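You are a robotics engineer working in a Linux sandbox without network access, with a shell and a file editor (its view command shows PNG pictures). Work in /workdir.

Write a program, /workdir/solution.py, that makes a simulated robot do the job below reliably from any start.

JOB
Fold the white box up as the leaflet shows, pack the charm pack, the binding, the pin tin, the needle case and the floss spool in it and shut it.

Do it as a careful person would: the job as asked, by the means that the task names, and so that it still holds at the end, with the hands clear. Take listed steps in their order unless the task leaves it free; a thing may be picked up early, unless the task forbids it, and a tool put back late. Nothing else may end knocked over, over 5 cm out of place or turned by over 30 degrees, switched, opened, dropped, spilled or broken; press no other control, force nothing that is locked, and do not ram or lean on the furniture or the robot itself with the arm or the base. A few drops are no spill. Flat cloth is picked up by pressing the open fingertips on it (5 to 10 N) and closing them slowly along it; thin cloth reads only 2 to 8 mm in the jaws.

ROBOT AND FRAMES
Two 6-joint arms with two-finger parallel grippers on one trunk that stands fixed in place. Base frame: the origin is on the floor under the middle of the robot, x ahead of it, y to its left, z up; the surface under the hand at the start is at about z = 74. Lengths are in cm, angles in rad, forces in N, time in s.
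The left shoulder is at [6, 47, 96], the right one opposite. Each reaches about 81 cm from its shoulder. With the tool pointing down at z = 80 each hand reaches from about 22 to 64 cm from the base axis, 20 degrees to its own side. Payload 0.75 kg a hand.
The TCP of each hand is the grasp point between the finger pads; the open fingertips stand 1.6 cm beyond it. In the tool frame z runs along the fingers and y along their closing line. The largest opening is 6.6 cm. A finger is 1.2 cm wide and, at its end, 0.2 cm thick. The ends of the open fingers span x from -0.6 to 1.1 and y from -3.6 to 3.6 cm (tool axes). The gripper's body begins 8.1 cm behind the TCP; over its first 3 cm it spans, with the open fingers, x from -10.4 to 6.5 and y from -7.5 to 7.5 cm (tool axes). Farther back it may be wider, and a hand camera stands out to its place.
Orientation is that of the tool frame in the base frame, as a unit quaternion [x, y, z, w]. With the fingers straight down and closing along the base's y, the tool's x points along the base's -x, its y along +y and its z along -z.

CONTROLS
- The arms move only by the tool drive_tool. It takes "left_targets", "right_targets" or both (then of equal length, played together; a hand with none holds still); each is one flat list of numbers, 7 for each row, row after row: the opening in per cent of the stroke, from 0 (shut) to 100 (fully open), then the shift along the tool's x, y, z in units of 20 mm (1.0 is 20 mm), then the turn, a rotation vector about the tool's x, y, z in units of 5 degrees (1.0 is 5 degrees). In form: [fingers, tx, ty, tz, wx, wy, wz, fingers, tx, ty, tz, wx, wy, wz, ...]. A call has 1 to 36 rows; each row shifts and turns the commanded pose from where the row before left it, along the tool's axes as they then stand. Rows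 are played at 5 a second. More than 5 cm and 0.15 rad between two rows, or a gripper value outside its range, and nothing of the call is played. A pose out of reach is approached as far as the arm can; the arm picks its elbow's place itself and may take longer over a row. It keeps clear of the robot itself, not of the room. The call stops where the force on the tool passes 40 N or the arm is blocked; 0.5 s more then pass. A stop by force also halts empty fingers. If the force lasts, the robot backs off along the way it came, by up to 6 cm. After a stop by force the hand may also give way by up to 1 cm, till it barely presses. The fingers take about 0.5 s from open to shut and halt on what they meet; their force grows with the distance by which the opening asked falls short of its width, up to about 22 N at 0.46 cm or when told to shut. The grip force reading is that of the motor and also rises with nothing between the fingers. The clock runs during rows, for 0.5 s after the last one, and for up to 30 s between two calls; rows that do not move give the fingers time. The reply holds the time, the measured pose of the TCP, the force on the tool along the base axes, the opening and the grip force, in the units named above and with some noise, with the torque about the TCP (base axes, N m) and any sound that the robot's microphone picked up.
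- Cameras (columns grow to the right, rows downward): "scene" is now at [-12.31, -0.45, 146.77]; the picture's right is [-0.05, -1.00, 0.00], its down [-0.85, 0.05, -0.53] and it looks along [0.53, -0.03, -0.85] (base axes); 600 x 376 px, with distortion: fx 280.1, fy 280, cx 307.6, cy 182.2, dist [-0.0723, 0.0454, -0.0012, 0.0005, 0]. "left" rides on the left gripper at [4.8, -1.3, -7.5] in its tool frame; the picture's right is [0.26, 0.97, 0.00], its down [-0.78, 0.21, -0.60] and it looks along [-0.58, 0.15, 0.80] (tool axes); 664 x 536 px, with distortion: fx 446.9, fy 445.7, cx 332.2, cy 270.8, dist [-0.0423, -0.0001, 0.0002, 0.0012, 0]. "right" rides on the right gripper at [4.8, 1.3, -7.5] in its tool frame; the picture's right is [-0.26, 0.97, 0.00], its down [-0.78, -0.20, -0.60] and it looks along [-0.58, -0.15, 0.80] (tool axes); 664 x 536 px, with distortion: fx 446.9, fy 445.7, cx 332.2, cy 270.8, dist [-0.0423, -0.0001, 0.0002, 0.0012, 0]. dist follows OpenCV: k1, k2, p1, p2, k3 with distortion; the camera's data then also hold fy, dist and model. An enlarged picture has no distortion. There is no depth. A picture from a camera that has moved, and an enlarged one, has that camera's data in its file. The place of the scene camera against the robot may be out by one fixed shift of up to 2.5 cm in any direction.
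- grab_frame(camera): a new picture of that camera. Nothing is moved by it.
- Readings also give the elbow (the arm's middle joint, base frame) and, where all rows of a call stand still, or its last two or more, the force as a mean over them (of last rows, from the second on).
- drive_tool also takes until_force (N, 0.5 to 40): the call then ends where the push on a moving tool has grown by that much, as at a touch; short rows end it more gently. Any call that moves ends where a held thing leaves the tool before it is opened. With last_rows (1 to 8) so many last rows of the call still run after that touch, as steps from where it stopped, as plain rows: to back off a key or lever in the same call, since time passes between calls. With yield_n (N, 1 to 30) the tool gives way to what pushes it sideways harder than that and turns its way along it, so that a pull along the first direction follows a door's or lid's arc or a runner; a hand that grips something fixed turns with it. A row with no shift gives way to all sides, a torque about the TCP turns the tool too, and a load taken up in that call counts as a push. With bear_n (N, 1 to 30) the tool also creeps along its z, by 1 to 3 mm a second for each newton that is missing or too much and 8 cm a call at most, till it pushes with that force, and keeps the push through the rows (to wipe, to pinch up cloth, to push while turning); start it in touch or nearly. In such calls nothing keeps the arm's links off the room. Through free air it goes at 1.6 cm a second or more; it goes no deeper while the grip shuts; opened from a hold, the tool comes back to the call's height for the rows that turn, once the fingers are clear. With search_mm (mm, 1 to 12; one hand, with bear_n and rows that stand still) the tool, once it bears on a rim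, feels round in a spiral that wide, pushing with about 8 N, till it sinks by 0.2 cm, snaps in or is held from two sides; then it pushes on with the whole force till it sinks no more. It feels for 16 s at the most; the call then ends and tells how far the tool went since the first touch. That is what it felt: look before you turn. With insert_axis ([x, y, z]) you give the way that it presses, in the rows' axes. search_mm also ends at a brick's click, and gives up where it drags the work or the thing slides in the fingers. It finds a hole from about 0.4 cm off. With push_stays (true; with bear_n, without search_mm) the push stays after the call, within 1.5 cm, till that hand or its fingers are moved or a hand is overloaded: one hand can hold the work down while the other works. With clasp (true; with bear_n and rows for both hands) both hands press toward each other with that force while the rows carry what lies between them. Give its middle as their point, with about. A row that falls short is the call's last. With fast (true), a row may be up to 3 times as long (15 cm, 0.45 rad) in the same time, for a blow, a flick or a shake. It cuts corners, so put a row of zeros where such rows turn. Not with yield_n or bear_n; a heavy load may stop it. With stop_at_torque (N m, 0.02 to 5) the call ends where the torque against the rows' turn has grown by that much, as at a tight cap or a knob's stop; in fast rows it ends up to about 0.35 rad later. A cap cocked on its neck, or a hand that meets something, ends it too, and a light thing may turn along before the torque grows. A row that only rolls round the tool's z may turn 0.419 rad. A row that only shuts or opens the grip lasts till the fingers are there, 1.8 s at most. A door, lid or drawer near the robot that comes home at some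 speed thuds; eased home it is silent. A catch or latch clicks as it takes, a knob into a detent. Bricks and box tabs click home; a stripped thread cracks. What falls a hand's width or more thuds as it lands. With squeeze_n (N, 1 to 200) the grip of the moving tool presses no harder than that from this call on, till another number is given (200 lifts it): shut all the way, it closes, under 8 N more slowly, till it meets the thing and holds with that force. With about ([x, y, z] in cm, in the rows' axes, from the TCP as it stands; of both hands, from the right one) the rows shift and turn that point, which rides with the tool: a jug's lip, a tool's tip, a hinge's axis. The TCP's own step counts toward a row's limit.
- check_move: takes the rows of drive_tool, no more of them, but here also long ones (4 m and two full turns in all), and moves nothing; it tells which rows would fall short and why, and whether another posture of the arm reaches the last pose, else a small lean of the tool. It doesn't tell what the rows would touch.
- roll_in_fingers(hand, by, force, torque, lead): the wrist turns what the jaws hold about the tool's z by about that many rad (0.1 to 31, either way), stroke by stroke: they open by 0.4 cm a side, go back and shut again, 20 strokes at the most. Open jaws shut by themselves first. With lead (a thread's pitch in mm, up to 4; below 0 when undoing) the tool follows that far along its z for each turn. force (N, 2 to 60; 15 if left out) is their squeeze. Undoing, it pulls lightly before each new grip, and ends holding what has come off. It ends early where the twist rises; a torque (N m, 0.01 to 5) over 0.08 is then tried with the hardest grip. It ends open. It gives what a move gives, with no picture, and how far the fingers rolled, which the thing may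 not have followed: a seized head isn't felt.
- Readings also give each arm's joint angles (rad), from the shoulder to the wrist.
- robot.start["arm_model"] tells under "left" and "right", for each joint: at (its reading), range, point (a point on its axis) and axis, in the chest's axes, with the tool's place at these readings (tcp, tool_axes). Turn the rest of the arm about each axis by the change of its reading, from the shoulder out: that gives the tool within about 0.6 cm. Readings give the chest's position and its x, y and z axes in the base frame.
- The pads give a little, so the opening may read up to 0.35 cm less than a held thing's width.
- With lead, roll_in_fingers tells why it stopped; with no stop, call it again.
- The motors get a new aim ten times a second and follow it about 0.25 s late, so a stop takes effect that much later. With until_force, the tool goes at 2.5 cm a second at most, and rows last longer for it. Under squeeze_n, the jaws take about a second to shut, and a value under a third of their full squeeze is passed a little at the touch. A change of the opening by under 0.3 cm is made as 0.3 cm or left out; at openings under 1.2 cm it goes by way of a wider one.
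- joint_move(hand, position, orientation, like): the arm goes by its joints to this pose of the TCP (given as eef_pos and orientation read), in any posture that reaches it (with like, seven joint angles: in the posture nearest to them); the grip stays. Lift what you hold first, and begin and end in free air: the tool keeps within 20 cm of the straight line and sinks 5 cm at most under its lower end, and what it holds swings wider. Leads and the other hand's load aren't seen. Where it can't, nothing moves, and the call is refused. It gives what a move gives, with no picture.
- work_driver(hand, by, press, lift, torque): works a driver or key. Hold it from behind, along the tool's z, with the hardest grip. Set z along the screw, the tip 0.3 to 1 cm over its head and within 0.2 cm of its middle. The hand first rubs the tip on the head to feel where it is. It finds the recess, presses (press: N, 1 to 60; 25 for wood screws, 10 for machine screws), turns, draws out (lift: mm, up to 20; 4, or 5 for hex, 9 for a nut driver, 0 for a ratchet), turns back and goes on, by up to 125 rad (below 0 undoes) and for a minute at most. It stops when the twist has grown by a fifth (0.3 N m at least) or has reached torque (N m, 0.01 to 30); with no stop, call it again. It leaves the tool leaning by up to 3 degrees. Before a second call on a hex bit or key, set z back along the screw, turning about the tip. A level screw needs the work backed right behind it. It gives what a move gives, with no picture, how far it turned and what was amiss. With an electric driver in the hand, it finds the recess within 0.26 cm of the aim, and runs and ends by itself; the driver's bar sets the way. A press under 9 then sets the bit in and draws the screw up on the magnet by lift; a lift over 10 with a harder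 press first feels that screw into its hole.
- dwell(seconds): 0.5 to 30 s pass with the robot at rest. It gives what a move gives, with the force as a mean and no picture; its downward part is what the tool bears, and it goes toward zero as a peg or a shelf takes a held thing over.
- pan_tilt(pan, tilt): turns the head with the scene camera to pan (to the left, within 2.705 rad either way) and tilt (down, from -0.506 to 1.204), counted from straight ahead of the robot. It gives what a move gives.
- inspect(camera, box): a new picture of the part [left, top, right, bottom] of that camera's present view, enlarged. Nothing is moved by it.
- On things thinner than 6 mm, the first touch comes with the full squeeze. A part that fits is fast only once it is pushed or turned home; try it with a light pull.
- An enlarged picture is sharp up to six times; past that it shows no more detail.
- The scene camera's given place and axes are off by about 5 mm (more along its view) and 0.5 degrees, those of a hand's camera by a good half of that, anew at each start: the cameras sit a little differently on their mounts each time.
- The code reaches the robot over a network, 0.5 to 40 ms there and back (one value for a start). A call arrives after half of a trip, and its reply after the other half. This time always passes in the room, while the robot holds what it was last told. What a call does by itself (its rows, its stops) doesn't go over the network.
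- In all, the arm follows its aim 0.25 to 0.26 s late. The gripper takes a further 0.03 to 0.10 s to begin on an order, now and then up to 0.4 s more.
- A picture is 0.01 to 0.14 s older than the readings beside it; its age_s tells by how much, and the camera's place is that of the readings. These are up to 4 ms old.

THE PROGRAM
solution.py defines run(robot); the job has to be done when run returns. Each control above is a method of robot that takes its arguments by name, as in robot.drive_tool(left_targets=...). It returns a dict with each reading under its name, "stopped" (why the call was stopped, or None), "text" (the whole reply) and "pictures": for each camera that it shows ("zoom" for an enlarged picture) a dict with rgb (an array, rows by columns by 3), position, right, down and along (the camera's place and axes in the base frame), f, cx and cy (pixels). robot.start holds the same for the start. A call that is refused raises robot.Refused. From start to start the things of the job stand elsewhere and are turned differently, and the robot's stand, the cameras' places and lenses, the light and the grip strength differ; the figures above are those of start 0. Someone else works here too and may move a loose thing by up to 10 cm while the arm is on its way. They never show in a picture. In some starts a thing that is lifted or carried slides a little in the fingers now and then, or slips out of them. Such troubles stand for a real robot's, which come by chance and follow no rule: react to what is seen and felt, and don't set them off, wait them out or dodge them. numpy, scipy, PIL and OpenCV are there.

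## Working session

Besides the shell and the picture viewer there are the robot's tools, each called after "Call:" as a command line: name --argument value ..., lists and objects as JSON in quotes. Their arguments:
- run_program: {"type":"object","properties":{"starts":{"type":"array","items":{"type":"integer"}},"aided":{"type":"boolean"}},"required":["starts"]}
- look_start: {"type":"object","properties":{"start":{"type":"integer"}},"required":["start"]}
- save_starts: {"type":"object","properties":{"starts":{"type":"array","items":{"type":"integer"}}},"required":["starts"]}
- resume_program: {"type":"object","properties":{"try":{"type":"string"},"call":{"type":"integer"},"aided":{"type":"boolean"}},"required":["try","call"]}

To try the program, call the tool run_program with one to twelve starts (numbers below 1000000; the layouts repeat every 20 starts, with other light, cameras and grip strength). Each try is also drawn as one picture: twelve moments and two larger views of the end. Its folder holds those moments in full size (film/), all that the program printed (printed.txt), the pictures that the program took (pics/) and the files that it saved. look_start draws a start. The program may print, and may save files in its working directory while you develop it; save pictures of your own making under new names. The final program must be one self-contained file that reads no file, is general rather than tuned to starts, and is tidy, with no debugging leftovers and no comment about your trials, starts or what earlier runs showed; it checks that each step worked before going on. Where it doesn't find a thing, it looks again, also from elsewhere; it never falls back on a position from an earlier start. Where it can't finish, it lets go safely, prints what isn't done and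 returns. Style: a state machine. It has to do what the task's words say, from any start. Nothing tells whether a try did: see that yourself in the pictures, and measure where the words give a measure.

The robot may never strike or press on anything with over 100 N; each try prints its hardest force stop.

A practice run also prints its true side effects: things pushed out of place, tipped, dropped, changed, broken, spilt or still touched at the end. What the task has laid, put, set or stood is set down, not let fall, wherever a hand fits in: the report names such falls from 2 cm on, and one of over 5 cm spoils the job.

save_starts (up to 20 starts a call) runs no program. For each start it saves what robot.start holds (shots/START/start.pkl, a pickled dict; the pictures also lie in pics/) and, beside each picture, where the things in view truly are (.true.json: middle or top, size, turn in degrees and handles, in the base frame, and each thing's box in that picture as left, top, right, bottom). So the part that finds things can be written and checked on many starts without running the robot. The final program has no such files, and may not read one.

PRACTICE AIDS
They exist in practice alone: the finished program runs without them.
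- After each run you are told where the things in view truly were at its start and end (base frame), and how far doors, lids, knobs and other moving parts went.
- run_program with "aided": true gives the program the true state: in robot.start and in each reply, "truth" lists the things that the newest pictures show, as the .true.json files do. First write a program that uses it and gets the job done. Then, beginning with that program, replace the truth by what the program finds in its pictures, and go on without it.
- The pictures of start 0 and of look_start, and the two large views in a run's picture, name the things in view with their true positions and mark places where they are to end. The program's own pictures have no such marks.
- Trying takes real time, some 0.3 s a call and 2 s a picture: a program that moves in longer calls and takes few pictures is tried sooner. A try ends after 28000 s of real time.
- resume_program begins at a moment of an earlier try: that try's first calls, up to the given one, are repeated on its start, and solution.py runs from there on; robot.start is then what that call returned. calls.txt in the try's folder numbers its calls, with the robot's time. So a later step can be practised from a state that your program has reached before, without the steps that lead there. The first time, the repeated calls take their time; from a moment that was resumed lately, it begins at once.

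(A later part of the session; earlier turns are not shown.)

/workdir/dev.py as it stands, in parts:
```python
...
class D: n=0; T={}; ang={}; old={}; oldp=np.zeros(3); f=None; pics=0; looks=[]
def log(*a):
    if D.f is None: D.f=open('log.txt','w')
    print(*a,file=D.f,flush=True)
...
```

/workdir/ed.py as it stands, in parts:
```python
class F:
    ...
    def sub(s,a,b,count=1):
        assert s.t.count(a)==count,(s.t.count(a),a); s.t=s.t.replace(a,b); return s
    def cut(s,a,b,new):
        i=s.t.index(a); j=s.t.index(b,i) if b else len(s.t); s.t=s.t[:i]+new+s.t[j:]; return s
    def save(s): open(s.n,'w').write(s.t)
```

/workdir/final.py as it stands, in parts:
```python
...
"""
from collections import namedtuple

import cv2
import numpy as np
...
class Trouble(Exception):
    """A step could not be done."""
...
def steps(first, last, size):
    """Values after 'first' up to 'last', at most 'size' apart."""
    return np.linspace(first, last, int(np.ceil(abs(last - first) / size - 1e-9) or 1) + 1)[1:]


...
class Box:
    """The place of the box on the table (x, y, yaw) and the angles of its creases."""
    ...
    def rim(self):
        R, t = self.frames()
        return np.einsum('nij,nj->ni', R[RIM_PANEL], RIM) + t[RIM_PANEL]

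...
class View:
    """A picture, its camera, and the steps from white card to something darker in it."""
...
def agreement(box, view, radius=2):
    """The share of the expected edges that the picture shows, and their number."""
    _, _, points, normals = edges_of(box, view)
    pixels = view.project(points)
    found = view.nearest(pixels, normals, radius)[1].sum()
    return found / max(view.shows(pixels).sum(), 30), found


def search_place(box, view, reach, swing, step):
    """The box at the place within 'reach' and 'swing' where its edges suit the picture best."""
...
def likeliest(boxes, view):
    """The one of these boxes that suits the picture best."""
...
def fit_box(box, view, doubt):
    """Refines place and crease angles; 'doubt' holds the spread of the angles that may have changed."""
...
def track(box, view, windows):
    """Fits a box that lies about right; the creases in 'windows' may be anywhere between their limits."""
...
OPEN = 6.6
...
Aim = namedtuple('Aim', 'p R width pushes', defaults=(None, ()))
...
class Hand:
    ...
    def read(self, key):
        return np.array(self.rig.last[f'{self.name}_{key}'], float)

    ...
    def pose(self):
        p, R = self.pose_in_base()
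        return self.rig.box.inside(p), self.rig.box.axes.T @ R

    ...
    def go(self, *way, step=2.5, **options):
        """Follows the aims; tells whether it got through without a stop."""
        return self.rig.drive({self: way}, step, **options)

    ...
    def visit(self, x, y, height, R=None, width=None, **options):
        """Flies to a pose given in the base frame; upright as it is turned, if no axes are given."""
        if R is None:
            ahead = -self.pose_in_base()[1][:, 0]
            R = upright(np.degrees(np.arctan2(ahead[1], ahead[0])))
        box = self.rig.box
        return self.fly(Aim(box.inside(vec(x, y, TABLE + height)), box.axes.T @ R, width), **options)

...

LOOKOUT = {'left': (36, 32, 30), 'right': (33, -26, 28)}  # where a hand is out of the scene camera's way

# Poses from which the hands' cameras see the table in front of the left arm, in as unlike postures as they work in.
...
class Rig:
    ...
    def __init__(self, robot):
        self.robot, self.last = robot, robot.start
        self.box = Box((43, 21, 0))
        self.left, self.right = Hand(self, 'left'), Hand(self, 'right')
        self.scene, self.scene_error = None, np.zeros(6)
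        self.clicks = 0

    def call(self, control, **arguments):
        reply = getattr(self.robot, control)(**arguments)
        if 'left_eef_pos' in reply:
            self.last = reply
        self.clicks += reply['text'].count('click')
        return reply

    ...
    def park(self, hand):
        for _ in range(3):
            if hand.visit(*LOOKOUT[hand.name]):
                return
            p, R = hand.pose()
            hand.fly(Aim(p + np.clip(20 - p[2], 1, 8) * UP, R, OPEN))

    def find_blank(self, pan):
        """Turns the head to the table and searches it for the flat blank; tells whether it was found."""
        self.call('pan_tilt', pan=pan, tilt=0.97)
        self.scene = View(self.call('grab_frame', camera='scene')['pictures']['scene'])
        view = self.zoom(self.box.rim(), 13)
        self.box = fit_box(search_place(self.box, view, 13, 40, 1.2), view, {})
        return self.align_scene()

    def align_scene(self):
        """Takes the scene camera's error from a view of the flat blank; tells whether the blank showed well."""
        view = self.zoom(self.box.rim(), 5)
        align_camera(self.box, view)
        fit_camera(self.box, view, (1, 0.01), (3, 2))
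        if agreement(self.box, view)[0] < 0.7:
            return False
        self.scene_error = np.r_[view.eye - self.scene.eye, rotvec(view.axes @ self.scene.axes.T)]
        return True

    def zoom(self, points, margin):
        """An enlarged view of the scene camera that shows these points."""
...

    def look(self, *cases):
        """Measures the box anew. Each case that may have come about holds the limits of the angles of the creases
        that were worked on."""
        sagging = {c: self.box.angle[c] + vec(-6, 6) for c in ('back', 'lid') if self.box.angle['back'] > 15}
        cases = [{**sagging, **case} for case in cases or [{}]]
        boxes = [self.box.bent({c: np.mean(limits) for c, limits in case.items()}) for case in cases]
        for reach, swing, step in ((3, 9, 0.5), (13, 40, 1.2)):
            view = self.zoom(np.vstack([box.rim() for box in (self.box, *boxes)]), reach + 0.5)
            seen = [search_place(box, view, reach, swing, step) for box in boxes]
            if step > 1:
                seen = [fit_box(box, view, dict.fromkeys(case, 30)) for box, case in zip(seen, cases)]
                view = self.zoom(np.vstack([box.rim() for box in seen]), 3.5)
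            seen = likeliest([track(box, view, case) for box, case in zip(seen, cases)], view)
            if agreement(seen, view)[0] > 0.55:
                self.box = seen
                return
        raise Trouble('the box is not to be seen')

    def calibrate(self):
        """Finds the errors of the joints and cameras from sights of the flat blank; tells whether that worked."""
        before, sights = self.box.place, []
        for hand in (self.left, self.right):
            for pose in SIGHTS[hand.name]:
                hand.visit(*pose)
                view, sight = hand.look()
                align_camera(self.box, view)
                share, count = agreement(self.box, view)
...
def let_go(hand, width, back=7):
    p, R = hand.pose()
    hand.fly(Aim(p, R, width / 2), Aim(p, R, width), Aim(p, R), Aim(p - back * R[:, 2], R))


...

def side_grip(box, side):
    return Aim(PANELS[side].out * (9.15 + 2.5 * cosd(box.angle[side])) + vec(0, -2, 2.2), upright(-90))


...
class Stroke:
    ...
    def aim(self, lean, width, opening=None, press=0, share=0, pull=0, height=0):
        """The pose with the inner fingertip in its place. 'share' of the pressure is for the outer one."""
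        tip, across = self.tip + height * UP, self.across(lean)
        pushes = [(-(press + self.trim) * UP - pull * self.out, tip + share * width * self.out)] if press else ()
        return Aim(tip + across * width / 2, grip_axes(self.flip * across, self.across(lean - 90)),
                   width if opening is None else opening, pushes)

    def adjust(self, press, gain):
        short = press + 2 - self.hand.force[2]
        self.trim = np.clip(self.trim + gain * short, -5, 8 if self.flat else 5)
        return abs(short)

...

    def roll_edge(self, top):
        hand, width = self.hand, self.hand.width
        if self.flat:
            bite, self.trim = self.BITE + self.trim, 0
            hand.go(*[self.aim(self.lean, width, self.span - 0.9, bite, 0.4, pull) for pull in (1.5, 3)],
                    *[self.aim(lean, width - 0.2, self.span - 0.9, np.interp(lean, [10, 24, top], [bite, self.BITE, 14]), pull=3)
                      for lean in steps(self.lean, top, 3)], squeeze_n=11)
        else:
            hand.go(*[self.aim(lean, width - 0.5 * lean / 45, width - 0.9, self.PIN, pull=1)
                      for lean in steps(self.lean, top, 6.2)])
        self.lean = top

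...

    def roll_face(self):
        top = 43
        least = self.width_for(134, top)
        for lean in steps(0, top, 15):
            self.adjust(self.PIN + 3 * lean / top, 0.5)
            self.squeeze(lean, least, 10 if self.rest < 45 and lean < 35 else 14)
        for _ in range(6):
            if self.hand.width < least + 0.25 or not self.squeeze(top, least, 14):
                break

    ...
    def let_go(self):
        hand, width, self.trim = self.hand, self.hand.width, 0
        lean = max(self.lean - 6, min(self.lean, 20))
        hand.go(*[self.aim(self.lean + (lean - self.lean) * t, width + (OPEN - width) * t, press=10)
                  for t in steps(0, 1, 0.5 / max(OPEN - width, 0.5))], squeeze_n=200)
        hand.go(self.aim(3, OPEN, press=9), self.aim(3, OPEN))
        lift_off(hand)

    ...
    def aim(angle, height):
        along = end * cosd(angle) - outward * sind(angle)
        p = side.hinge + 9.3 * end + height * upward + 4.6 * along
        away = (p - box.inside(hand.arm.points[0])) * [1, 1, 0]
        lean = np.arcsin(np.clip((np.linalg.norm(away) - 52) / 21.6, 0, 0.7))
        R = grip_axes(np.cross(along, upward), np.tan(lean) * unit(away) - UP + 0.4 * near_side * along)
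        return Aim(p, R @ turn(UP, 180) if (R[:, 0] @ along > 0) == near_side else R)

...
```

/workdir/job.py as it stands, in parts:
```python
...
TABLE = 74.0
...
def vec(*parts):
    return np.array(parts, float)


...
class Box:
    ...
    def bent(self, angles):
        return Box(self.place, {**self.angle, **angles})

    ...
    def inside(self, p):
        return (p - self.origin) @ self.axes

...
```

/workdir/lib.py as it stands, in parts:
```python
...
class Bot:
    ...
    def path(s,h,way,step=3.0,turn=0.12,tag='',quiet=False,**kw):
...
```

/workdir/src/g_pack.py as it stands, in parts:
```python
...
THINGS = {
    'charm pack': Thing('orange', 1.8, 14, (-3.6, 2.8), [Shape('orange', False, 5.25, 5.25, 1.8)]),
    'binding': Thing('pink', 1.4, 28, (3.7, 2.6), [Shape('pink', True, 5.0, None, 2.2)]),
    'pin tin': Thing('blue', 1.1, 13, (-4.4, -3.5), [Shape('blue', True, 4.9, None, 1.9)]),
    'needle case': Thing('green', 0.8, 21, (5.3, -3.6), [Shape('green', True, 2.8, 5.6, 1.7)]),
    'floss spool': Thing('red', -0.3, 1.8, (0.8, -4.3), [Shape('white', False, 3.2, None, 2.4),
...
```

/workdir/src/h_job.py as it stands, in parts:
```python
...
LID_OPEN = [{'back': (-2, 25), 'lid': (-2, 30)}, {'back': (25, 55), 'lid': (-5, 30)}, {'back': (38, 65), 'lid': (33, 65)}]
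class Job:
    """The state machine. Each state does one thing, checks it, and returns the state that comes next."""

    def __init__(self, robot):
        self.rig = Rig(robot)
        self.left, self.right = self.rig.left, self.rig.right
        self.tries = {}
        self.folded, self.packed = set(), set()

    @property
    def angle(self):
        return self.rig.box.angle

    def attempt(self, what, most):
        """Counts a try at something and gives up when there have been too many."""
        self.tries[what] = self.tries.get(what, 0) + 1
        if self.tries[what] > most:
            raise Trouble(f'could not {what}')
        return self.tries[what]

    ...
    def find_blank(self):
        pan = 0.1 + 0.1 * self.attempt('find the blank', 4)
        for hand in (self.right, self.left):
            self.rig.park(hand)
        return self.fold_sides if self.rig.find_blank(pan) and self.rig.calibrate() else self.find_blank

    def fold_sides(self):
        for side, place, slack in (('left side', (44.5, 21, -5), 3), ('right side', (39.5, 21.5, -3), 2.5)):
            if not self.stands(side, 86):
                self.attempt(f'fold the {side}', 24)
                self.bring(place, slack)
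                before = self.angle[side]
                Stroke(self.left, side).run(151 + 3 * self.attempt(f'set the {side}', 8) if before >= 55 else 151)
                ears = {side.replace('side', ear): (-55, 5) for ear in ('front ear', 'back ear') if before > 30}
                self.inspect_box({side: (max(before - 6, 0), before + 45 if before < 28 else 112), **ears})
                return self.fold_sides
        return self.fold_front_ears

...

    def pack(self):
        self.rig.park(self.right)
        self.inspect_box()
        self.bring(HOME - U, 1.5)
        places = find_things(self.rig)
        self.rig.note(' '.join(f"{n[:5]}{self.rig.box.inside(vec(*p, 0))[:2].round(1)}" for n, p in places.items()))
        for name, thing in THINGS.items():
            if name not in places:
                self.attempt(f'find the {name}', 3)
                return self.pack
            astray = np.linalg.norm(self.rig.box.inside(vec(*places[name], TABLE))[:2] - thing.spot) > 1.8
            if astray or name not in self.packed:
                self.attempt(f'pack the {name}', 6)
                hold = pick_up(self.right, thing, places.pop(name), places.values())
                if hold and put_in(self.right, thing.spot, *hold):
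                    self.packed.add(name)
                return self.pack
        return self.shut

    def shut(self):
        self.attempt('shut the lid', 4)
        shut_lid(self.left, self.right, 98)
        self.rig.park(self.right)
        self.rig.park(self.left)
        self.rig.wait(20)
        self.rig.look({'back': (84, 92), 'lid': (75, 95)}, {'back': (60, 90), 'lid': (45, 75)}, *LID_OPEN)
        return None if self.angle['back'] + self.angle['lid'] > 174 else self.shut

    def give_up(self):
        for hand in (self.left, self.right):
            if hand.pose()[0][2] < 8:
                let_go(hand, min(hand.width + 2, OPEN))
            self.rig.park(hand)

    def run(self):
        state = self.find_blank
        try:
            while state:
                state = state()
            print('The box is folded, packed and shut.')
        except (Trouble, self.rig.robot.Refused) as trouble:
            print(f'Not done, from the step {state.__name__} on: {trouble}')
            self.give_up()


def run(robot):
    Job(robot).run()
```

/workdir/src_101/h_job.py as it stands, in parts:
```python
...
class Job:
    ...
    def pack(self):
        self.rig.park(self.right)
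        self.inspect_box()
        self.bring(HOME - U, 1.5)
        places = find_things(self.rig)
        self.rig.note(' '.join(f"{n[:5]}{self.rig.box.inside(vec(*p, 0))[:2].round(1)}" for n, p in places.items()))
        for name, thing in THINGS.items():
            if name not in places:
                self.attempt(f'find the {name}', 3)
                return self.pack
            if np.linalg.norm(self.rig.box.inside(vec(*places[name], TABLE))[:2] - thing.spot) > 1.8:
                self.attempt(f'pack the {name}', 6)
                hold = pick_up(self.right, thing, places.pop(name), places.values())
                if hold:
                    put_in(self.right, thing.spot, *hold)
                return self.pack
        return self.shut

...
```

```bash
cd /workdir; grep "#\|==\|STOP\|Error\|Trouble\|heard" runs/103*/log.txt | sed 's/  */ /g' | cut -c1-190
```

```text
== pack @441
 # charm[ 21.8 -17.9] bindi[ 17.9 -26.2] pin t[ 11.9 -19. ] needl[ 3.4 -22.2] floss[ 8.6 -28.2]
 # score 0.76 foot [53.76 -7.83 75. ] bearing -82 lean 28
 # DROP 0
 # TRUE charm[ 21.3 -18.4 1.7]t0 bindi[ 17.4 -26.7 1.9]t0 pin t[ 11.2 -19.7 1.7]t0 needl[ 2.6 -22.5 1.6]t0 floss[ 8.1 -28.7 2. ]t0
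== pack @454
 # charm[ 22. -17.9] bindi[ 17.9 -26.2] pin t[ 11.8 -19. ] needl[ 3.4 -22.2] floss[ 8.6 -28.2]
 # score 0.75 foot [54.02 -7.67 74.9 ] bearing -6 lean 28
 # TRUE charm[-4.4 2.4 1.2]t0 bindi[ 17.4 -26.7 1.9]t0 pin t[ 11.2 -19.7 1.7]t0 needl[ 2.6 -22.5 1.6]t0 floss[ 8.1 -28.7 2. ]t0
== pack @470
 # charm[-3.9 2.7] bindi[ 18.7 -25.8] pin t[ 12.6 -18.7] needl[ 4.2 -22. ] floss[ 9.4 -27.9]
 # score 0.98 foot [ 49.22 -15.62 74.9 ] bearing 0 lean 32
 # DROP 1
 # TRUE charm[-3.9 2.5 1.2]t0 bindi[ 11.3 -12.7 1.1]t0 pin t[ 12. -19.4 1.7]t0 needl[ 3.3 -22.3 1.6]t0 floss[ 8.9 -28.5 2. ]t0
== pack @482
 # charm[-3.9 2.7] bindi[ 11.3 -12.3] pin t[ 12.6 -18.7] needl[ 4.2 -22. ] floss[ 9.4 -27.9]
 # score 0.97 foot [43.88 -1.17 73.9 ] bearing 0 lean 32
 # TRUE charm[-3.9 2.6 1.2]t0 bindi[3. 2.1 1.4]t0 pin t[ 12. -19.4 1.7]t0 needl[ 3.3 -22.3 1.6]t0 floss[ 8.9 -28.5 2. ]t0
== pack @499
 # charm[-3.9 2.7] bindi[3.8 2.5] pin t[ 12.6 -18.8] needl[ 4.2 -22. ] floss[ 9.4 -28. ]
 # score 0.99 foot [43.77 -7.84 75. ] bearing 0 lean 8
 # DROP 2
 # TRUE charm[-3.9 2.6 1.2]t0 bindi[3. 2.1 1.4]t0 pin t[-5.1 -3.8 1.2]t0 needl[ 3.3 -22.3 1.6]t0 floss[ 8.9 -28.5 2. ]t0
== pack @511
 # charm[-3.9 2.7] bindi[3.8 2.5] pin t[-5.1 -3.8] needl[ 4.1 -22. ] floss[ 9.4 -28. ]
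 # score 0.99 foot [28.45 9.51 74.3 ] bearing 0 lean 8
 # TRUE charm[-4.4 2.3 1.2]t0 bindi[2.6 1.5 1.4]t0 pin t[-5.2 -4. 1.2]t0 needl[ 3.3 -22.3 1.6]t0 floss[ 8.9 -28.5 2. ]t0
== pack @528
 # charm[-3.6 2.6] bindi[3.8 2.5] pin t[-4.6 -3.7] needl[ 5.6 -21.5] floss[ 11.1 -27.2]
 # score 0.94 foot [34.91 -9.82 75.2 ] bearing -2 lean 16
 # DROP 3
 # TRUE charm[-3.9 2.5 1.2]t0 bindi[3.1 2.1 1.4]t0 pin t[-4.5 -3.9 1.2]t0 needl[ 5.1 -3.1 1.1]t180 floss[ 10.6 -27.8 2. ]t0
== pack @540
 # charm[-3.6 2.6] bindi[3.7 2.5] pin t[-4.6 -3.7] needl[ 5.4 -2.7] floss[ 11.1 -27.2]
 # score 0.96 foot [38. 8.68 74.6 ] bearing -5 lean 16
 # TRUE charm[-3.1 2.2 1.2]t0 bindi[3.9 2.1 1.4]t0 pin t[-3.5 -4.3 1.2]t0 needl[ 4.7 -4.1 1.1]t180 floss[ 10.6 -27.8 2. ]t0
== pack @559
 # charm[-4. 2.8] bindi[3.1 2.3] pin t[-4.8 -3.6] needl[ 3.8 -3.7] floss[ 8.6 -27.6]
 # score 1.00 foot [ 39.75 -16.56 74.91] bearing 0 lean 8
 # DROP 4
 # TRUE charm[-4.1 2.5 1.2]t0 bindi[2.9 2.1 1.4]t0 pin t[-4.8 -3.9 1.2]t0 needl[ 3.4 -4.2 1.1]t180 floss[-1.1 -6.7 1.8]t90
== pack @571
 # charm[-4. 2.8] bindi[3.1 2.3] pin t[-4.8 -3.6] needl[ 3.9 -3.8] floss[ 1.2 -5.7]
 # score 0.65 foot [32.74 5.65 75.2 ] bearing -74 lean 8
 # TRUE charm[-4.1 2.5 1.2]t0 bindi[2.9 2.1 1.4]t0 pin t[-4.8 -3.9 1.2]t0 needl[ 3.4 -4.2 1.1]t180 floss[-1.1 -6.7 1.8]t90
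== pack @583
 # charm[-4. 2.8] bindi[3.1 2.3] pin t[-4.8 -3.6] needl[ 3.8 -3.8] floss[ 0.9 -5.8]
 # score 0.63 foot [32.65 5.7 75.13] bearing -74 lean 8
 # TRUE charm[-4.1 2.5 1.2]t0 bindi[2.9 2.1 1.4]t0 pin t[-4.8 -3.9 1.2]t0 needl[ 3.4 -4.2 1.1]t180 floss[-1.1 -6.7 1.8]t90
== pack @595
 # charm[-4. 2.8] bindi[3.1 2.3] pin t[-4.8 -3.6] needl[ 3.8 -3.8] floss[ 0.9 -5.8]
 # score 0.63 foot [32.6 5.69 75.3 ] bearing -74 lean 8
 # TRUE charm[-4.1 2.5 1.2]t0 bindi[2.9 2.1 1.4]t0 pin t[-4.8 -3.9 1.2]t0 needl[ 3.4 -4.2 1.1]t180 floss[-1.1 -6.7 1.8]t90
== pack @607
 # charm[-4. 2.8] bindi[3.1 2.3] pin t[-4.8 -3.6] needl[ 3.8 -3.8] floss[ 0.9 -5.8]
 # score 0.64 foot [32.62 5.62 75.04] bearing -74 lean 8
 # TRUE charm[-4.1 2.5 1.2]t0 bindi[2.9 2.1 1.4]t0 pin t[-4.8 -3.9 1.2]t0 needl[ 3.4 -4.2 1.1]t180 floss[-1.1 -6.7 1.8]t90
== pack @619
 # charm[-4. 2.8] bindi[3.1 2.3] pin t[-4.8 -3.6] needl[ 4.1 -3.7] floss[ 1.2 -5.7]
 # score 0.65 foot [32.74 5.65 75. ] bearing -74 lean 8
 # TRUE charm[-4.1 2.5 1.2]t0 bindi[2.9 2.1 1.4]t0 pin t[-4.8 -3.9 1.2]t0 needl[ 3.4 -4.2 1.1]t180 floss[-1.1 -6.7 1.8]t90
== pack @631
 # charm[-4. 2.8] bindi[3.1 2.3] pin t[-4.8 -3.6] needl[ 4.1 -3.7] floss[ 1.2 -5.7]
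 dev.log(f'== {s.__name__} @{dev.D.n}'); s=s()
 raise Trouble(f'could not {what}')
job.Trouble: could not pack the floss spool
```

```bash
cd /workdir; cp src_101/g_pack.py src_101/h_job.py src/; python3 - <<'E'
from ed import F
F('src/h_job.py').sub(
'''            if np.linalg.norm(self.rig.box.inside(vec(*places[name], TABLE))[:2] - thing.spot) > 1.8:
                self.attempt(f'pack the {name}', 6)
''','''            if not self.is_packed(name, places[name]):
                self.attempt(f'pack the {name}', 6)
''').sub('''    def pack(self):
''','''    def is_packed(self, name, place):
        """Whether the thing lies at its spot, or elsewhere in the tray where the fingers do not get hold of it."""
        at = self.rig.box.inside(vec(*place, TABLE))[:2]
        return (np.linalg.norm(at - THINGS[name].spot) < 1.8
                or np.abs(at).max() < 8.2 and self.tries.get(f'pack the {name}', 0) >= 3)

    def pack(self):
''').save()
E
python3 build.py
cat > x_shut.py <<'E'
"""Dev test: the first shutting leaves the tuck too little bent."""
import dev, job as J, numpy as np
def script(job):
    shut0=J.shut_lid; n=[0]
    def shut(l,r,bend):
        n[0]+=1; return shut0(l,r,74 if n[0]==1 else bend)
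    J.shut_lid=shut; s=job.shut
    try:
        while s: dev.log(f'== {s.__name__} @{dev.D.n}'); s=s()
    finally: J.shut_lid=shut0
E
cat > solution.py <<'E'
import sys; sys.path.insert(0,'/workdir'); import dev, x_shut
def run(robot): dev.run(robot,script=x_shut.script)
E
```

```text
(no output)
```

Call:
resume_program --try "runs/102_start403" --call 534 --aided true

```text
start 403: the program ran to its end; ended at 1128 s after 29 calls; force stops 0; side effects: none; picture: runs/104_start403/film.png
truly, at the start (base frame, cm): white box middle [41.9, 22.9, 74.1], turned 24.0 degrees; charm pack middle [52.8, -8.3, 75.7], turned -83.0 degrees; white box inside top [41.8, 23.0, 74.3], turned 24.0 degrees; binding middle [48.2, -16.0, 75.9], turned -87.0 degrees; pin tin middle [42.8, -8.3, 75.7], turned -87.0 degrees; needle case middle [33.9, -10.2, 75.6], turned -93.0 degrees; floss spool middle [38.7, -17.0, 76.0], turned -87.0 degrees; kit box parts board middle [44.0, -12.2, 74.4], turned -87.0 degrees; white box left front ear middle [36.2, 7.1, 74.1], turned to -0.0 degrees (shut 90.0, open 0.0); white box left side middle [31.3, 18.3, 74.1], turned to 0.0 degrees (shut 90.0, open 0.0); white box inner wall middle [48.9, 6.8, 74.1], turned to 0.0 degrees (shut 90.0, open 0.0); white box wall top middle [47.8, 9.3, 74.1], turned to -0.0 degrees (shut 90.0, open 0.0); white box left back ear middle [26.5, 29.3, 74.1], turned to 0.0 degrees (shut 90.0, open 0.0); white box front wall middle [46.7, 11.8, 74.1], turned to -0.0 degrees (shut 90.0, open 0.0); doll quilt middle [64.1, -33.2, 75.9], its own corners [[61.7, -37.5, 74.1], [55.2, -32.1, 74.1], [77.2, -33.3, 74.1], [72.4, -44.7, 74.1]], 26% lying open; white box back wall middle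 [37.1, 34.0, 74.1], turned to -0.0 degrees (shut 90.0, open 0.0)
truly, at the end (base frame, cm): white box back wall middle [33.9, 21.2, 76.6], turned to 88.0 degrees (shut 90.0, open 0.0); white box lid middle [32.7, 12.2, 78.6], turned to 94.1 degrees (shut 90.0, open 0.0); kit box parts board middle [44.0, -12.2, 74.4], turned -87.0 degrees; white box right lid wing middle [41.3, 10.8, 76.7], turned to 87.9 degrees (shut 90.0, open 0.0); white box left lid wing middle [23.9, 13.2, 76.7], turned to 88.1 degrees (shut 90.0, open 0.0); white box right side middle [41.6, 10.3, 76.6], turned to 90.0 degrees (shut 90.0, open 0.0); white box left side middle [23.5, 12.8, 76.6], turned to 89.5 degrees (shut 90.0, open 0.0); white box wall top middle [31.3, 2.3, 79.0], turned to 85.2 degrees (shut 90.0, open 0.0); white box front wall middle [31.2, 2.0, 76.6], turned to 89.5 degrees (shut 90.0, open 0.0); white box inner wall middle [31.3, 2.7, 76.6], turned to 94.5 degrees (shut 90.0, open 0.0); white box lid flap middle [31.4, 3.1, 76.3], turned to 85.2 degrees (shut 90.0, open 0.0); white box left front ear middle [25.1, 3.2, 76.6], turned to 89.6 degrees (shut 90.0, open 0.0); doll quilt middle [64.1, -33.2, 75.9], its own corners [[61.7, -37.5, 74.1], [55.2, -32.1, 74.1], [77.2, -33.3, 74.1], [72.4, -44.7, 74.1]], 26% lying open
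truly, parts that move: white box left front ear turns from 90 (shut) to 0 (open) degrees: -0 at the start, -0 to 89.7 on the way, 89.6 at the end; white box left side turns from 90 (shut) to 0 (open) degrees: 0 at the start, 0 to 89.5 on the way, 89.5 at the end; white box inner wall turns from 90 (shut) to 0 (open) degrees: 0 at the start, 0 to 96.5 on the way, 94.5 at the end; white box wall top turns from 90 (shut) to 0 (open) degrees: -0 at the start, -0 to 85.4 on the way, 85.2 at the end; white box left back ear turns from 90 (shut) to 0 (open) degrees: 0 at the start, 0 to 90.8 on the way, 89.4 at the end; white box front wall turns from 90 (shut) to 0 (open) degrees: -0 at the start, -0 to 89.5 on the way, 89.5 at the end; white box back wall turns from 90 (shut) to 0 (open) degrees: -0 at the start, -0 to 89.9 on the way, 88 at the end; white box lid flap turns from 90 (shut) to 0 (open) degrees: 67.5 at the start, 67.3 to 95.6 on the way, 85.2 at the end
resumed (np.float64(0.0023333333333335204), -102, '102_start403', 534)
```

```bash
cd /workdir; grep -v "inspect\|park" runs/104*/log.txt | sed 's/  */ /g; s/ e=\[[^]]*\]//; s/shut_lid://' | cut -c1-170 | head -120
```

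```text
== shut @534
[535] 1153 r p=[ 0. -13.1 8.7] F=[-3 -6 3] w=0.0 g=23 | box[32.5 12.1 -8.2] LF=90 Ls=89 Iw=96 Wt=82 LB=86 Fw=89 Bw=50 Lid=45 RB=87 LW=88 Rs=90 RW=88 RF=90 Tk=67 
[536] 1154 r p=[ 0.1 -10.1 3. ] F=[-2 -7 5] w=0.0 g=24 | 
[537] 1156 l p=[-0.1 19.5 10.8] F=[1 2 4] w=6.59 g=0 | 
[538] 1157 l p=[ 0.1 13.7 8.3] F=[-4 2 2] w=6.59 g=0 | 
[539] 1157 l p=[ 0.3 13.6 8.8] F=[ 4 0 -4] w=6.59 g=0 | 
[540] 1157 l p=[ 0.1 13.6 8.8] F=[2 1 3] w=6.59 g=0 | 
[541] 1158 l p=[-0.2 5.7 6.6] F=[-4 1 5] w=6.59 g=0 | LB=89 Bw=87 Lid=75 RB=89 
 # over
[542] 1161 r p=[ 0. -6.7 13.8] F=[ -4 -13 -1] w=4.13 g=0 | 
[543] 1163 r p=[-0.1 -6.9 9.1] F=[1 2 4] w=4.13 g=0 | Lid=78 
[544] 1163 r p=[-0.1 -7.2 8.5] F=[ 5 12 -1] w=4.13 g=1 | 
[545] 1163 r p=[ 0. -7.4 8.8] F=[ 5 11 -4] w=4.13 g=0 | Lid=77 
 # caged
[546] 1166 l p=[-0. 11.7 3.9] F=[-6 2 4] w=6.59 g=0 | 
[547] 1167 l p=[ 0.2 10.6 3.6] F=[-4 4 3] w=6.59 g=0 | Lid=76 Tk=69 
[548] 1167 l p=[ 0.2 10.3 3.7] F=[-1 4 1] w=6.59 g=0 | box[32.5 11.9 -7.5] Bw=89 Lid=75 Tk=73 
 # backed
[549] 1170 r p=[ 0.2 -7.5 9.5] F=[ -4 -14 0] w=4.13 g=1 | box[32.6 11.7 -7.7] Lid=72 Tk=74 
 # short 0.16 tips [ 0.3 -5.5 10.1] [ 0.2 -9.5 8.8]
[550] 1177 r p=[ 0.2 -7.5 9. ] F=[ 5 12 -1] w=4.13 g=0 | Lid=74 Tk=78 
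 # short 0.11 tips [ 0.2 -5.6 9.8] [ 0.2 -9.4 8.2]
[551] 1178 r p=[ 0.3 -7.7 7.5] F=[ 4 9 -1] w=4.1 g=1 | Lid=78 Tk=82 
 # lowered [ 0.3 -5.9 8.5] [ 0.3 -9.5 6.5]
[552] 1183 r p=[ 0.3 -7.6 6.7] F=[3 4 0] w=2.92 g=2 STOP in row 4 (right hand): the held thing left the tool; the commanded pose is now the | Iw=95 Wt=84 Bw=90 Lid=82 Tk=
 # [ 0.3 -6.3 7.3] [ 0.3 -8.9 6. ]
[553] 1183 r p=[ 0.2 -7.7 6.1] F=[ -4 -12 2] w=3.16 g=0 | Bw=88 Lid=86 Tk=92 
 # [ 0.3 -6.1 6.5] [ 0.2 -9.2 5.8]
[554] 1183 r p=[ 0.1 -8.8 6.1] F=[ -5 -13 2] w=5.73 g=0 | Lid=87 
 # [ 0.1 -5.9 6.4] [ 0.1 -11.6 5.9]
[555] 1183 r p=[-0. -8.8 4.8] F=[1 2 4] w=6.04 g=0 | Bw=88 Lid=92 Tk=87 
 # [-0. -5.8 5.1] [ -0. -11.8 4.5]
[556] 1186 r p=[ 0. -9.1 4.3] F=[3 9 8] w=6.04 g=1 | Wt=85 LB=91 Bw=89 Lid=94 Tk=85 
 # pressed [ 0. -6.1 4.5]
[557] 1188 dwell | LB=90 
[558] 1189 l p=[-0.3 14.7 12.1] F=[-1 -2 -4] w=6.59 g=0 | 
[559] lift_off:744 r p=[ 0. -9.3 11.3] F=[ 1 -1 -5] w=6.04 g=0 | 
[560] shut:1587 r p=[ 5. -38.3 28.2] F=[6 6 3] w=6.04 g=0 | 
[561] shut:1588 l p=[ 0.5 20.3 29.9] F=[-7 4 -4] w=6.59 g=0 | 
[562] shut:1589 dwell | 
 LOOK 3.8s place=[33. 11.8 -7.4] err=[0.36 0.23 0.43] Bw=88(-0) Fw=90(+0) Iw=100(+6) LB=86(-4) LF=90(+0) Ls=90(+0) LW=86(-3) Lid=90(-4) RB=87(-2) RF=90(+0) Rs=90(+0) RW=8
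```

```bash
cd /workdir; sed -i 's/74 if n\[0\]==1/45 if n[0]==1/' x_shut.py; echo ok
```

```text
ok
```

Call:
resume_program --try "runs/102_start403" --call 534 --aided true

```text
start 403: the program ran to its end; ended at 1207 s after 54 calls; force stops 0; side effects: none; picture: runs/105_start403/film.png
truly, at the start (base frame, cm): white box middle [41.9, 22.9, 74.1], turned 24.0 degrees; charm pack middle [52.8, -8.3, 75.7], turned -83.0 degrees; white box inside top [41.8, 23.0, 74.3], turned 24.0 degrees; binding middle [48.2, -16.0, 75.9], turned -87.0 degrees; pin tin middle [42.8, -8.3, 75.7], turned -87.0 degrees; needle case middle [33.9, -10.2, 75.6], turned -93.0 degrees; floss spool middle [38.7, -17.0, 76.0], turned -87.0 degrees; kit box parts board middle [44.0, -12.2, 74.4], turned -87.0 degrees; white box left front ear middle [36.2, 7.1, 74.1], turned to -0.0 degrees (shut 90.0, open 0.0); white box left side middle [31.3, 18.3, 74.1], turned to 0.0 degrees (shut 90.0, open 0.0); white box inner wall middle [48.9, 6.8, 74.1], turned to 0.0 degrees (shut 90.0, open 0.0); white box wall top middle [47.8, 9.3, 74.1], turned to -0.0 degrees (shut 90.0, open 0.0); white box left back ear middle [26.5, 29.3, 74.1], turned to 0.0 degrees (shut 90.0, open 0.0); white box front wall middle [46.7, 11.8, 74.1], turned to -0.0 degrees (shut 90.0, open 0.0); doll quilt middle [64.1, -33.2, 75.9], its own corners [[61.7, -37.5, 74.1], [55.2, -32.1, 74.1], [77.2, -33.3, 74.1], [72.4, -44.7, 74.1]], 26% lying open; white box back wall middle [37.1, 34.0, 74.1], turned to -0.0 degrees (shut 90.0, open 0.0)
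truly, at the end (base frame, cm): white box back wall middle [34.2, 20.8, 76.6], turned to 87.5 degrees (shut 90.0, open 0.0); white box lid middle [32.9, 11.9, 78.6], turned to 94.6 degrees (shut 90.0, open 0.0); kit box parts board middle [44.0, -12.2, 74.4], turned -87.0 degrees; white box right lid wing middle [41.6, 10.4, 76.7], turned to 87.9 degrees (shut 90.0, open 0.0); white box left lid wing middle [24.2, 12.8, 76.7], turned to 87.8 degrees (shut 90.0, open 0.0); white box right side middle [41.9, 9.9, 76.6], turned to 90.0 degrees (shut 90.0, open 0.0); white box left side middle [23.8, 12.4, 76.6], turned to 90.0 degrees (shut 90.0, open 0.0); white box wall top middle [31.6, 1.9, 79.0], turned to 82.9 degrees (shut 90.0, open 0.0); white box front wall middle [31.5, 1.6, 76.6], turned to 89.4 degrees (shut 90.0, open 0.0); white box inner wall middle [31.6, 2.3, 76.7], turned to 96.2 degrees (shut 90.0, open 0.0); white box lid flap middle [31.7, 2.7, 76.3], turned to 85.1 degrees (shut 90.0, open 0.0); white box left front ear middle [25.4, 2.7, 76.6], turned to 89.6 degrees (shut 90.0, open 0.0); doll quilt middle [64.1, -33.2, 75.9], its own corners [[61.7, -37.5, 74.1], [55.2, -32.1, 74.1], [77.2, -33.3, 74.1], [72.4, -44.7, 74.1]], 26% lying open
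truly, parts that move: white box left front ear turns from 90 (shut) to 0 (open) degrees: -0 at the start, -0 to 90.9 on the way, 89.6 at the end; white box left side turns from 90 (shut) to 0 (open) degrees: 0 at the start, 0 to 90 on the way, 90 at the end; white box inner wall turns from 90 (shut) to 0 (open) degrees: 0 at the start, 0 to 96.5 on the way, 96.2 at the end; white box wall top turns from 90 (shut) to 0 (open) degrees: -0 at the start, -0 to 82.9 on the way, 82.9 at the end; white box left back ear turns from 90 (shut) to 0 (open) degrees: 0 at the start, 0 to 90 on the way, 89.4 at the end; white box front wall turns from 90 (shut) to 0 (open) degrees: -0 at the start, -0 to 90.6 on the way, 89.4 at the end; white box back wall turns from 90 (shut) to 0 (open) degrees: -0 at the start, -0 to 90.5 on the way, 87.5 at the end; white box lid flap turns from 90 (shut) to 0 (open) degrees: 67.4 at the start, 20.2 to 103.6 on the way, 85.1 at the end
resumed (np.float64(0.0023333333333335204), -102, '102_start403', 534)
```

```bash
cd /workdir; grep -v "inspect\|park\|   #" runs/105*/log.txt | sed 's/  */ /g; s/ e=\[[^]]*\]//; s/shut_lid://; s/ g=[0-9]*//' | cut -c1-200 | sed -n '14,75p'
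```

```text
[547] 1178 r p=[-0. -8. 7.] F=[ 4 14 -3] w=4.76 | Lid=80 
[548] 1183 r p=[ 0.7 -7.6 6.7] F=[ 1 -2 9] w=3.2 | box[33.1 12.3 -7.4] LF=91 Fw=91 Lid=82 Tk=65 
[549] 1183 r p=[ 0.7 -7.6 6.2] F=[ -4 -16 4] w=3.08 | LF=90 Fw=90 Lid=84 Tk=53 
[550] 1183 r p=[ 0.2 -8.4 6.2] F=[ -4 -13 2] w=5.73 | box[32.9 11.7 -8.3] 
[551] 1183 r p=[ 0.3 -8.4 5.3] F=[1 3 9] w=5.93 | Lid=88 Tk=24 
[552] 1186 r p=[ 0.3 -8.5 5.3] F=[ 3 8 13] w=5.97 | Tk=20 
[553] 1188 dwell | 
[554] 1189 l p=[-0. 14.5 12.2] F=[-1 -1 -5] w=6.59 | 
[555] lift_off:744 r p=[ 0.3 -8.6 11.6] F=[-2 -2 -5] w=6.01 | Bw=85 Lid=72 Tk=41 
[556] shut:1587 r p=[ 5.1 -38. 28.2] F=[6 5 3] w=6.01 | LB=86 Bw=50 Lid=53 RB=87 
[557] shut:1588 l p=[ 0.3 20.1 29.8] F=[-7 3 -4] w=6.59 | 
[558] shut:1589 dwell | 
 LOOK 4.1s place=[33.3 11.9 -7.8] err=[0.38 0.28 0.16] Bw=56(+6) Fw=90(+1) Iw=100(+4) LB=86(-0) LF=90(+0) Ls=90(+1) LW=86(-3) Lid=46(-6) RB=87(+0) RF=90(+0) Rs=90(+0) RW=89(+2) Wt=80(-3) Tk=71(+30)
== shut @559
[560] 1153 r p=[ 0.1 -13.5 8.8] F=[-3 -7 4] w=0.0 | 
[561] 1154 r p=[ -0. -10. 3.] F=[-2 -6 5] w=0.0 | 
[562] 1156 l p=[ 0.2 18.6 11.2] F=[2 1 3] w=6.59 | 
[563] 1157 l p=[ 0. 12.8 8.6] F=[1 1 3] w=6.59 | 
[564] 1158 l p=[-0.2 6. 6.6] F=[-5 2 5] w=6.59 | box[32.9 11.5 -8.3] LB=89 Bw=86 Lid=77 RB=89 
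[565] 1161 r p=[ 0. -6.4 13.7] F=[ -5 -12 0] w=4.17 | Ls=90 
[566] 1163 r p=[ 0.1 -7. 9.2] F=[-1 2 4] w=4.17 | Lid=81 Tk=44 
[567] 1163 r p=[ 0.1 -7.4 8.5] F=[ 4 13 -2] w=4.17 | Lid=82 
[568] 1163 r p=[ 0.1 -7.5 8.9] F=[-1 -1 -5] w=4.17 | Lid=81 
[569] 1166 l p=[ 0.1 12.1 4. ] F=[-5 1 4] w=6.59 | Tk=45 
[570] 1167 l p=[ 0.1 10.5 3.6] F=[-6 4 2] w=6.59 | Lid=80 Tk=52 
[571] 1170 r p=[ 0.1 -6.9 8.6] F=[ 5 9 -2] w=3.67 | Tk=90 
[572] 1177 r p=[ 0.1 -6.7 8.3] F=[ 4 7 -3] w=3.43 | Tk=104 
[573] 1177 r p=[ 0. -6.8 8.5] F=[ 5 8 -3] w=3.39 | Tk=101 
[574] 1177 r p=[ 0.1 -6.9 8.5] F=[ 4 9 -1] w=3.39 | Tk=96 
[575] 1177 r p=[ 0.1 -7.1 8.5] F=[ 6 9 -2] w=3.39 | Tk=92 
[576] 1178 r p=[ 0.1 -7.2 7.1] F=[1 0 4] w=3.39 | box[32.9 11.4 -7.7] Bw=87 Lid=85 Tk=94 
[577] 1183 r p=[ 0.2 -7.3 6.7] F=[ -3 -12 2] w=3.12 | Tk=91 
[578] 1183 r p=[ 0.1 -7.4 6.5] F=[ -5 -14 2] w=3.39 | Lid=86 
[579] 1183 r p=[-0.1 -8.4 6.5] F=[ -4 -11 2] w=5.69 | box[32.8 11.2 -8. ] 
[580] 1183 r p=[-0.2 -8.6 5.1] F=[1 1 3] w=5.97 | Lid=92 Tk=88 
[581] 1186 r p=[-0.2 -9.1 4.2] F=[0 1 5] w=6.01 | Bw=88 Lid=94 Tk=85 
[582] 1188 dwell | 
[583] 1189 l p=[-0.2 14.7 11.9] F=[-1 -1 -4] w=6.59 | 
[584] lift_off:744 r p=[-0.3 -9. 11.8] F=[ 1 -1 -5] w=6.01 | 
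[585] shut:1587 r p=[ 4.5 -38. 28.1] F=[6 6 2] w=6.01 | 
[586] shut:1588 l p=[-0.2 20.3 29.7] F=[-7 3 -4] w=6.59 | 
[587] shut:1589 dwell | 
 LOOK 3.7s place=[33.3 11.4 -7.4] err=[0.45 0.27 0.47] Bw=87(-0) Fw=90(+1) Iw=100(+4) LB=86(-4) LF=90(+0) Ls=90(+0) LW=86(-2) Lid=91(-4) RB=87(-2) RF=90(+0) Rs=90(+0) RW=89(+2) Wt=80(-3) Tk=71(-14)
```

```bash
cd /workdir; ls v pics | grep -i "leaf" | head; grep -rl "" --include="*leaf*" . 2>/dev/null | head -5; ls runs/00[1-3]*/pics | head -20
```

```text
leaf.png
./v/leaf.png
runs/002_start0/pics:
000_left.json
000_left.png
000_right.json
000_right.png
000_scene.json
000_scene.png
004_scene.json
004_scene.png
005_zoom.json
005_zoom.png
006_zoom.json
006_zoom.png
007_zoom.json
007_zoom.png
008_zoom.json
008_zoom.png
010_left.json
010_left.png
011_zoom.json
```

View /workdir/v/leaf.png

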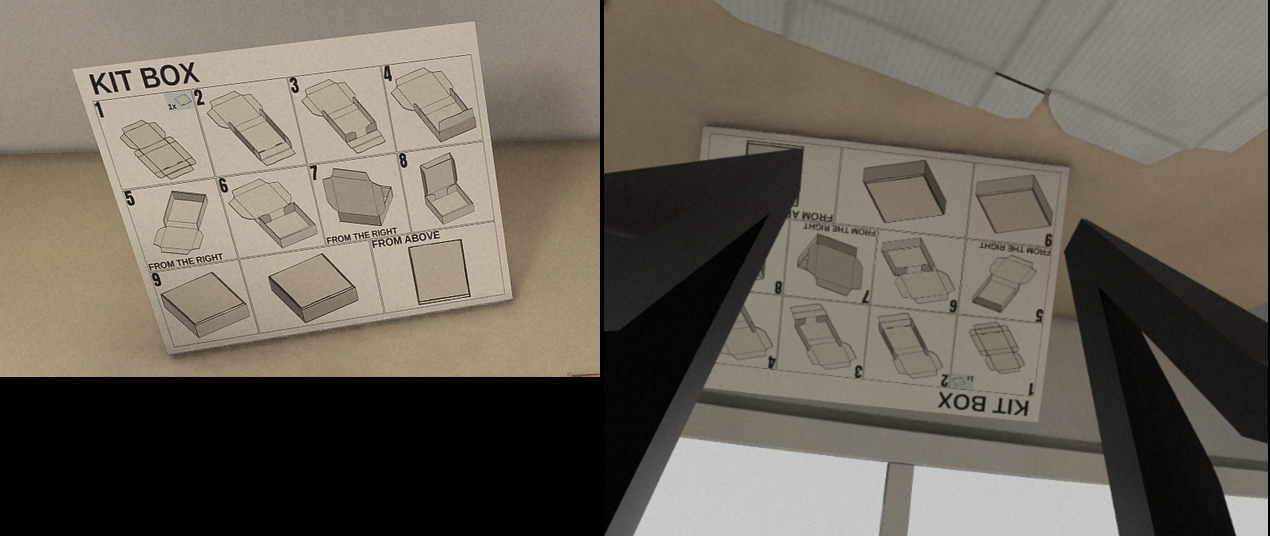

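```bash
cd /workdir; python3 - <<'E'
from ed import F
f=F('src/d_rig.py')
f.sub('''LOOKOUT = {'left': (36, 32, 30), 'right': (33, -26, 28)}  # where a hand is out of the scene camera's way
''','''BEFORE_LEFT_ARM = vec(43, 21, 0)  # the middle of the part of the table that is searched for the blank
LOOKOUT = {'left': (36, 32, 30), 'right': (33, -26, 28)}  # where a hand is out of the scene camera's way
ASIDE = (36, 46, 30)  # another such place for the left hand
''')
f.sub("self.box = Box((43, 21, 0))","self.box = Box(BEFORE_LEFT_ARM)")
f.cut("    def find_blank(self, pan):","    def align_scene",'''    def turn_head(self, pan):
        self.call('pan_tilt', pan=pan, tilt=0.97)
        self.scene = View(self.call('grab_frame', camera='scene')['pictures']['scene'])

    def find_blank(self):
        """Searches the table for the flat blank; tells whether it was found."""
        guess = Box(BEFORE_LEFT_ARM)
        view = self.zoom(guess.rim(), 13)
        self.box = fit_box(search_place(guess, view, 13, 40, 1.2), view, {})
        return self.align_scene()

''')
f.cut("    def look(self, *cases):","    def calibrate",'''    def measure(self, cases, wide):
        """Seeks the box near where it was, or in a wide ring round that; tells whether it was found."""
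        reach, swing, step = (13, 40, 1.2) if wide else (3, 9, 0.5)
        boxes = [self.box.bent({c: np.mean(limits) for c, limits in case.items()}) for case in cases]
        view = self.zoom(np.vstack([box.rim() for box in (self.box, *boxes)]), reach + 0.5)
        boxes = [search_place(box, view, reach, swing, step) for box in boxes]
        if wide:
            boxes = [fit_box(box, view, dict.fromkeys(case, 30)) for box, case in zip(boxes, cases)]
            view = self.zoom(np.vstack([box.rim() for box in boxes]), 3.5)
        seen = likeliest([track(box, view, case) for box, case in zip(boxes, cases)], view)
        if agreement(seen, view)[0] <= 0.55:
            return False
        self.box = seen
        return True

    def look(self, *cases):
        """Measures the box anew. Each case that may have come about holds the limits of the angles of the creases
        that were worked on."""
        sagging = {c: self.box.angle[c] + vec(-6, 6) for c in ('back', 'lid') if self.box.angle['back'] > 15}
        cases = [{**sagging, **case} for case in cases or [{}]]
        if self.measure(cases, wide=False) or self.measure(cases, wide=True):
            return
        self.left.visit(*ASIDE)
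        self.turn_head(0.3)
        if not self.measure(cases, wide=True):
            raise Trouble('the box is not to be seen')
        self.park(self.left)

''').save()
f=F('src/h_job.py')
f.cut("        pan = 0.1 + 0.1","    def fold_sides",'''        pan = 0.1 + 0.1 * self.attempt('find the blank', 4)
        for hand in (self.right, self.left):
            self.rig.park(hand)
        self.rig.turn_head(pan)
        return self.fold_sides if self.rig.find_blank() and self.rig.calibrate() else self.find_blank

''')
f.sub('''    """The state machine. Each state does one thing, checks it, and returns the state that comes next."""
''','''    """The state machine. Each state does one thing, checks it, and returns the state that comes next.
    Card springs back, so each crease is bent well past its angle until it is seen to stay there."""
    STATES = ('find_blank', 'fold_sides', 'fold_front_ears', 'raise_front', 'lock_front', 'fold_back_ears',
              'raise_back', 'fold_wings', 'fold_tuck', 'set_lid', 'pack', 'shut')
''')
f.sub('''        self.rig.look({'back': (84, 92), 'lid': (75, 95)}, {'back': (60, 90), 'lid': (45, 75)}, *LID_OPEN)
        return None if self.angle['back'] + self.angle['lid'] > 174 else self.shut
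''','''        self.rig.look({'back': (84, 92), 'lid': (75, 95)}, {'back': (60, 90), 'lid': (45, 75)},
                      *[{**case, 'tuck': (30, 80)} for case in LID_OPEN])
        return None if self.slope > 174 else self.shut
''')
f.cut("    def give_up(self):","def run(robot):",'''    def give_up(self):
        """Sets down what a hand may be carrying, lets go and takes the hands clear."""
        for hand in (self.left, self.right):
            p, R = hand.pose()
            if hand.opening == 0 and hand.width > 1.5:
                hand.go(Aim(vec(p[0], p[1], 1), R), step=0.5, until_force=15)
            if hand.pose()[0][2] < 15:
                let_go(hand, min(hand.width + 1.5, OPEN))
            self.rig.park(hand)

    def run(self):
        state = self.find_blank
        try:
            while state:
                state = state()
            print('The box is folded, packed and shut.')
        except (Trouble, ValueError, self.rig.robot.Refused) as trouble:
            left_over = ', '.join(self.STATES[self.STATES.index(state.__name__):]).replace('_', ' ')
            print(f'Stopped: {trouble}. Not done: {left_over}.')
            with suppress(self.rig.robot.Refused):
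                self.give_up()


''').save()
F('src/a_base.py').sub("from collections import namedtuple\n","from collections import namedtuple\nfrom contextlib import suppress\n").save()
F('src/e_fold.py').cut("            bite, self.trim = self.BITE + self.trim, 0\n","        else:\n            hand.go(*[self.aim(lean, width - 0.5",
'''            bite, self.trim, tight = self.BITE + self.trim, 0, self.span - 0.9
            hand.go(*[self.aim(self.lean, width, tight, bite, 0.4, pull) for pull in (1.5, 3)],
                    *[self.aim(lean, width - 0.2, tight, np.interp(lean, [10, 24, top], [bite, self.BITE, 14]), pull=3)
                      for lean in steps(self.lean, top, 3)], squeeze_n=11)
''').sub('''    def roll_edge(self, top):
''','''    def roll_edge(self, top):
        """Rolls to the lean 'top' with the flap's edge on the outer pad. A harder squeeze would make it slip off."""
''').sub('''    def roll_face(self):
''','''    def roll_face(self):
        """Rolls with the outer fingertip on the back of a flap that stands off the table, closing the fingers."""
''').sub('''    def adjust(self, press, gain):
''','''    def adjust(self, press, gain):
        """Trims the pressure by the force that is read; gives how far that was out."""
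''').sub('''def side_grip(box, side):
''','''def side_grip(box, side):
    """Where a side wall that stands is taken hold of."""
''').save()
E
python3 build.py; awk 'length>120{print FILENAME": "FNR": "length}' final.py; grep -n "note" final.py; python3 -m pyflakes final.py 2>&1 | head; python3 - <<'E'
import ast,re
src=open('/workdir/final.py').read(); t=ast.parse(src)
for n in ast.walk(t):
    if isinstance(n,(ast.FunctionDef,ast.ClassDef)):
        if len(re.findall(r'\b'+n.name+r'\b',src))<2: print('unused',n.name)
    if isinstance(n,ast.FunctionDef):
        loads={x.id for x in ast.walk(n) if isinstance(x,ast.Name) and isinstance(x.ctx,ast.Load)}
        st={x.id for x in ast.walk(n) if isinstance(x,ast.Name) and isinstance(x.ctx,ast.Store)}|{a.arg for a in n.args.args}
        if st-loads-{'_','self'}: print(n.name,st-loads-{'_','self'})
for n in t.body:
    if isinstance(n,ast.Assign):
        for x in ast.walk(n.targets[0]):
            if isinstance(x,ast.Name) and len(re.findall(r'\b'+x.id+r'\b',src))<2: print('unused',x.id)
E
```

```text
final.py: 349: 122
final.py: 882: 121
final.py: 1006: 122
final.py: 1183: 123
final.py: 1247: 127
final.py: 1382: 122
python3.13: No module named pyflakes
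put_in {'shape'}
```

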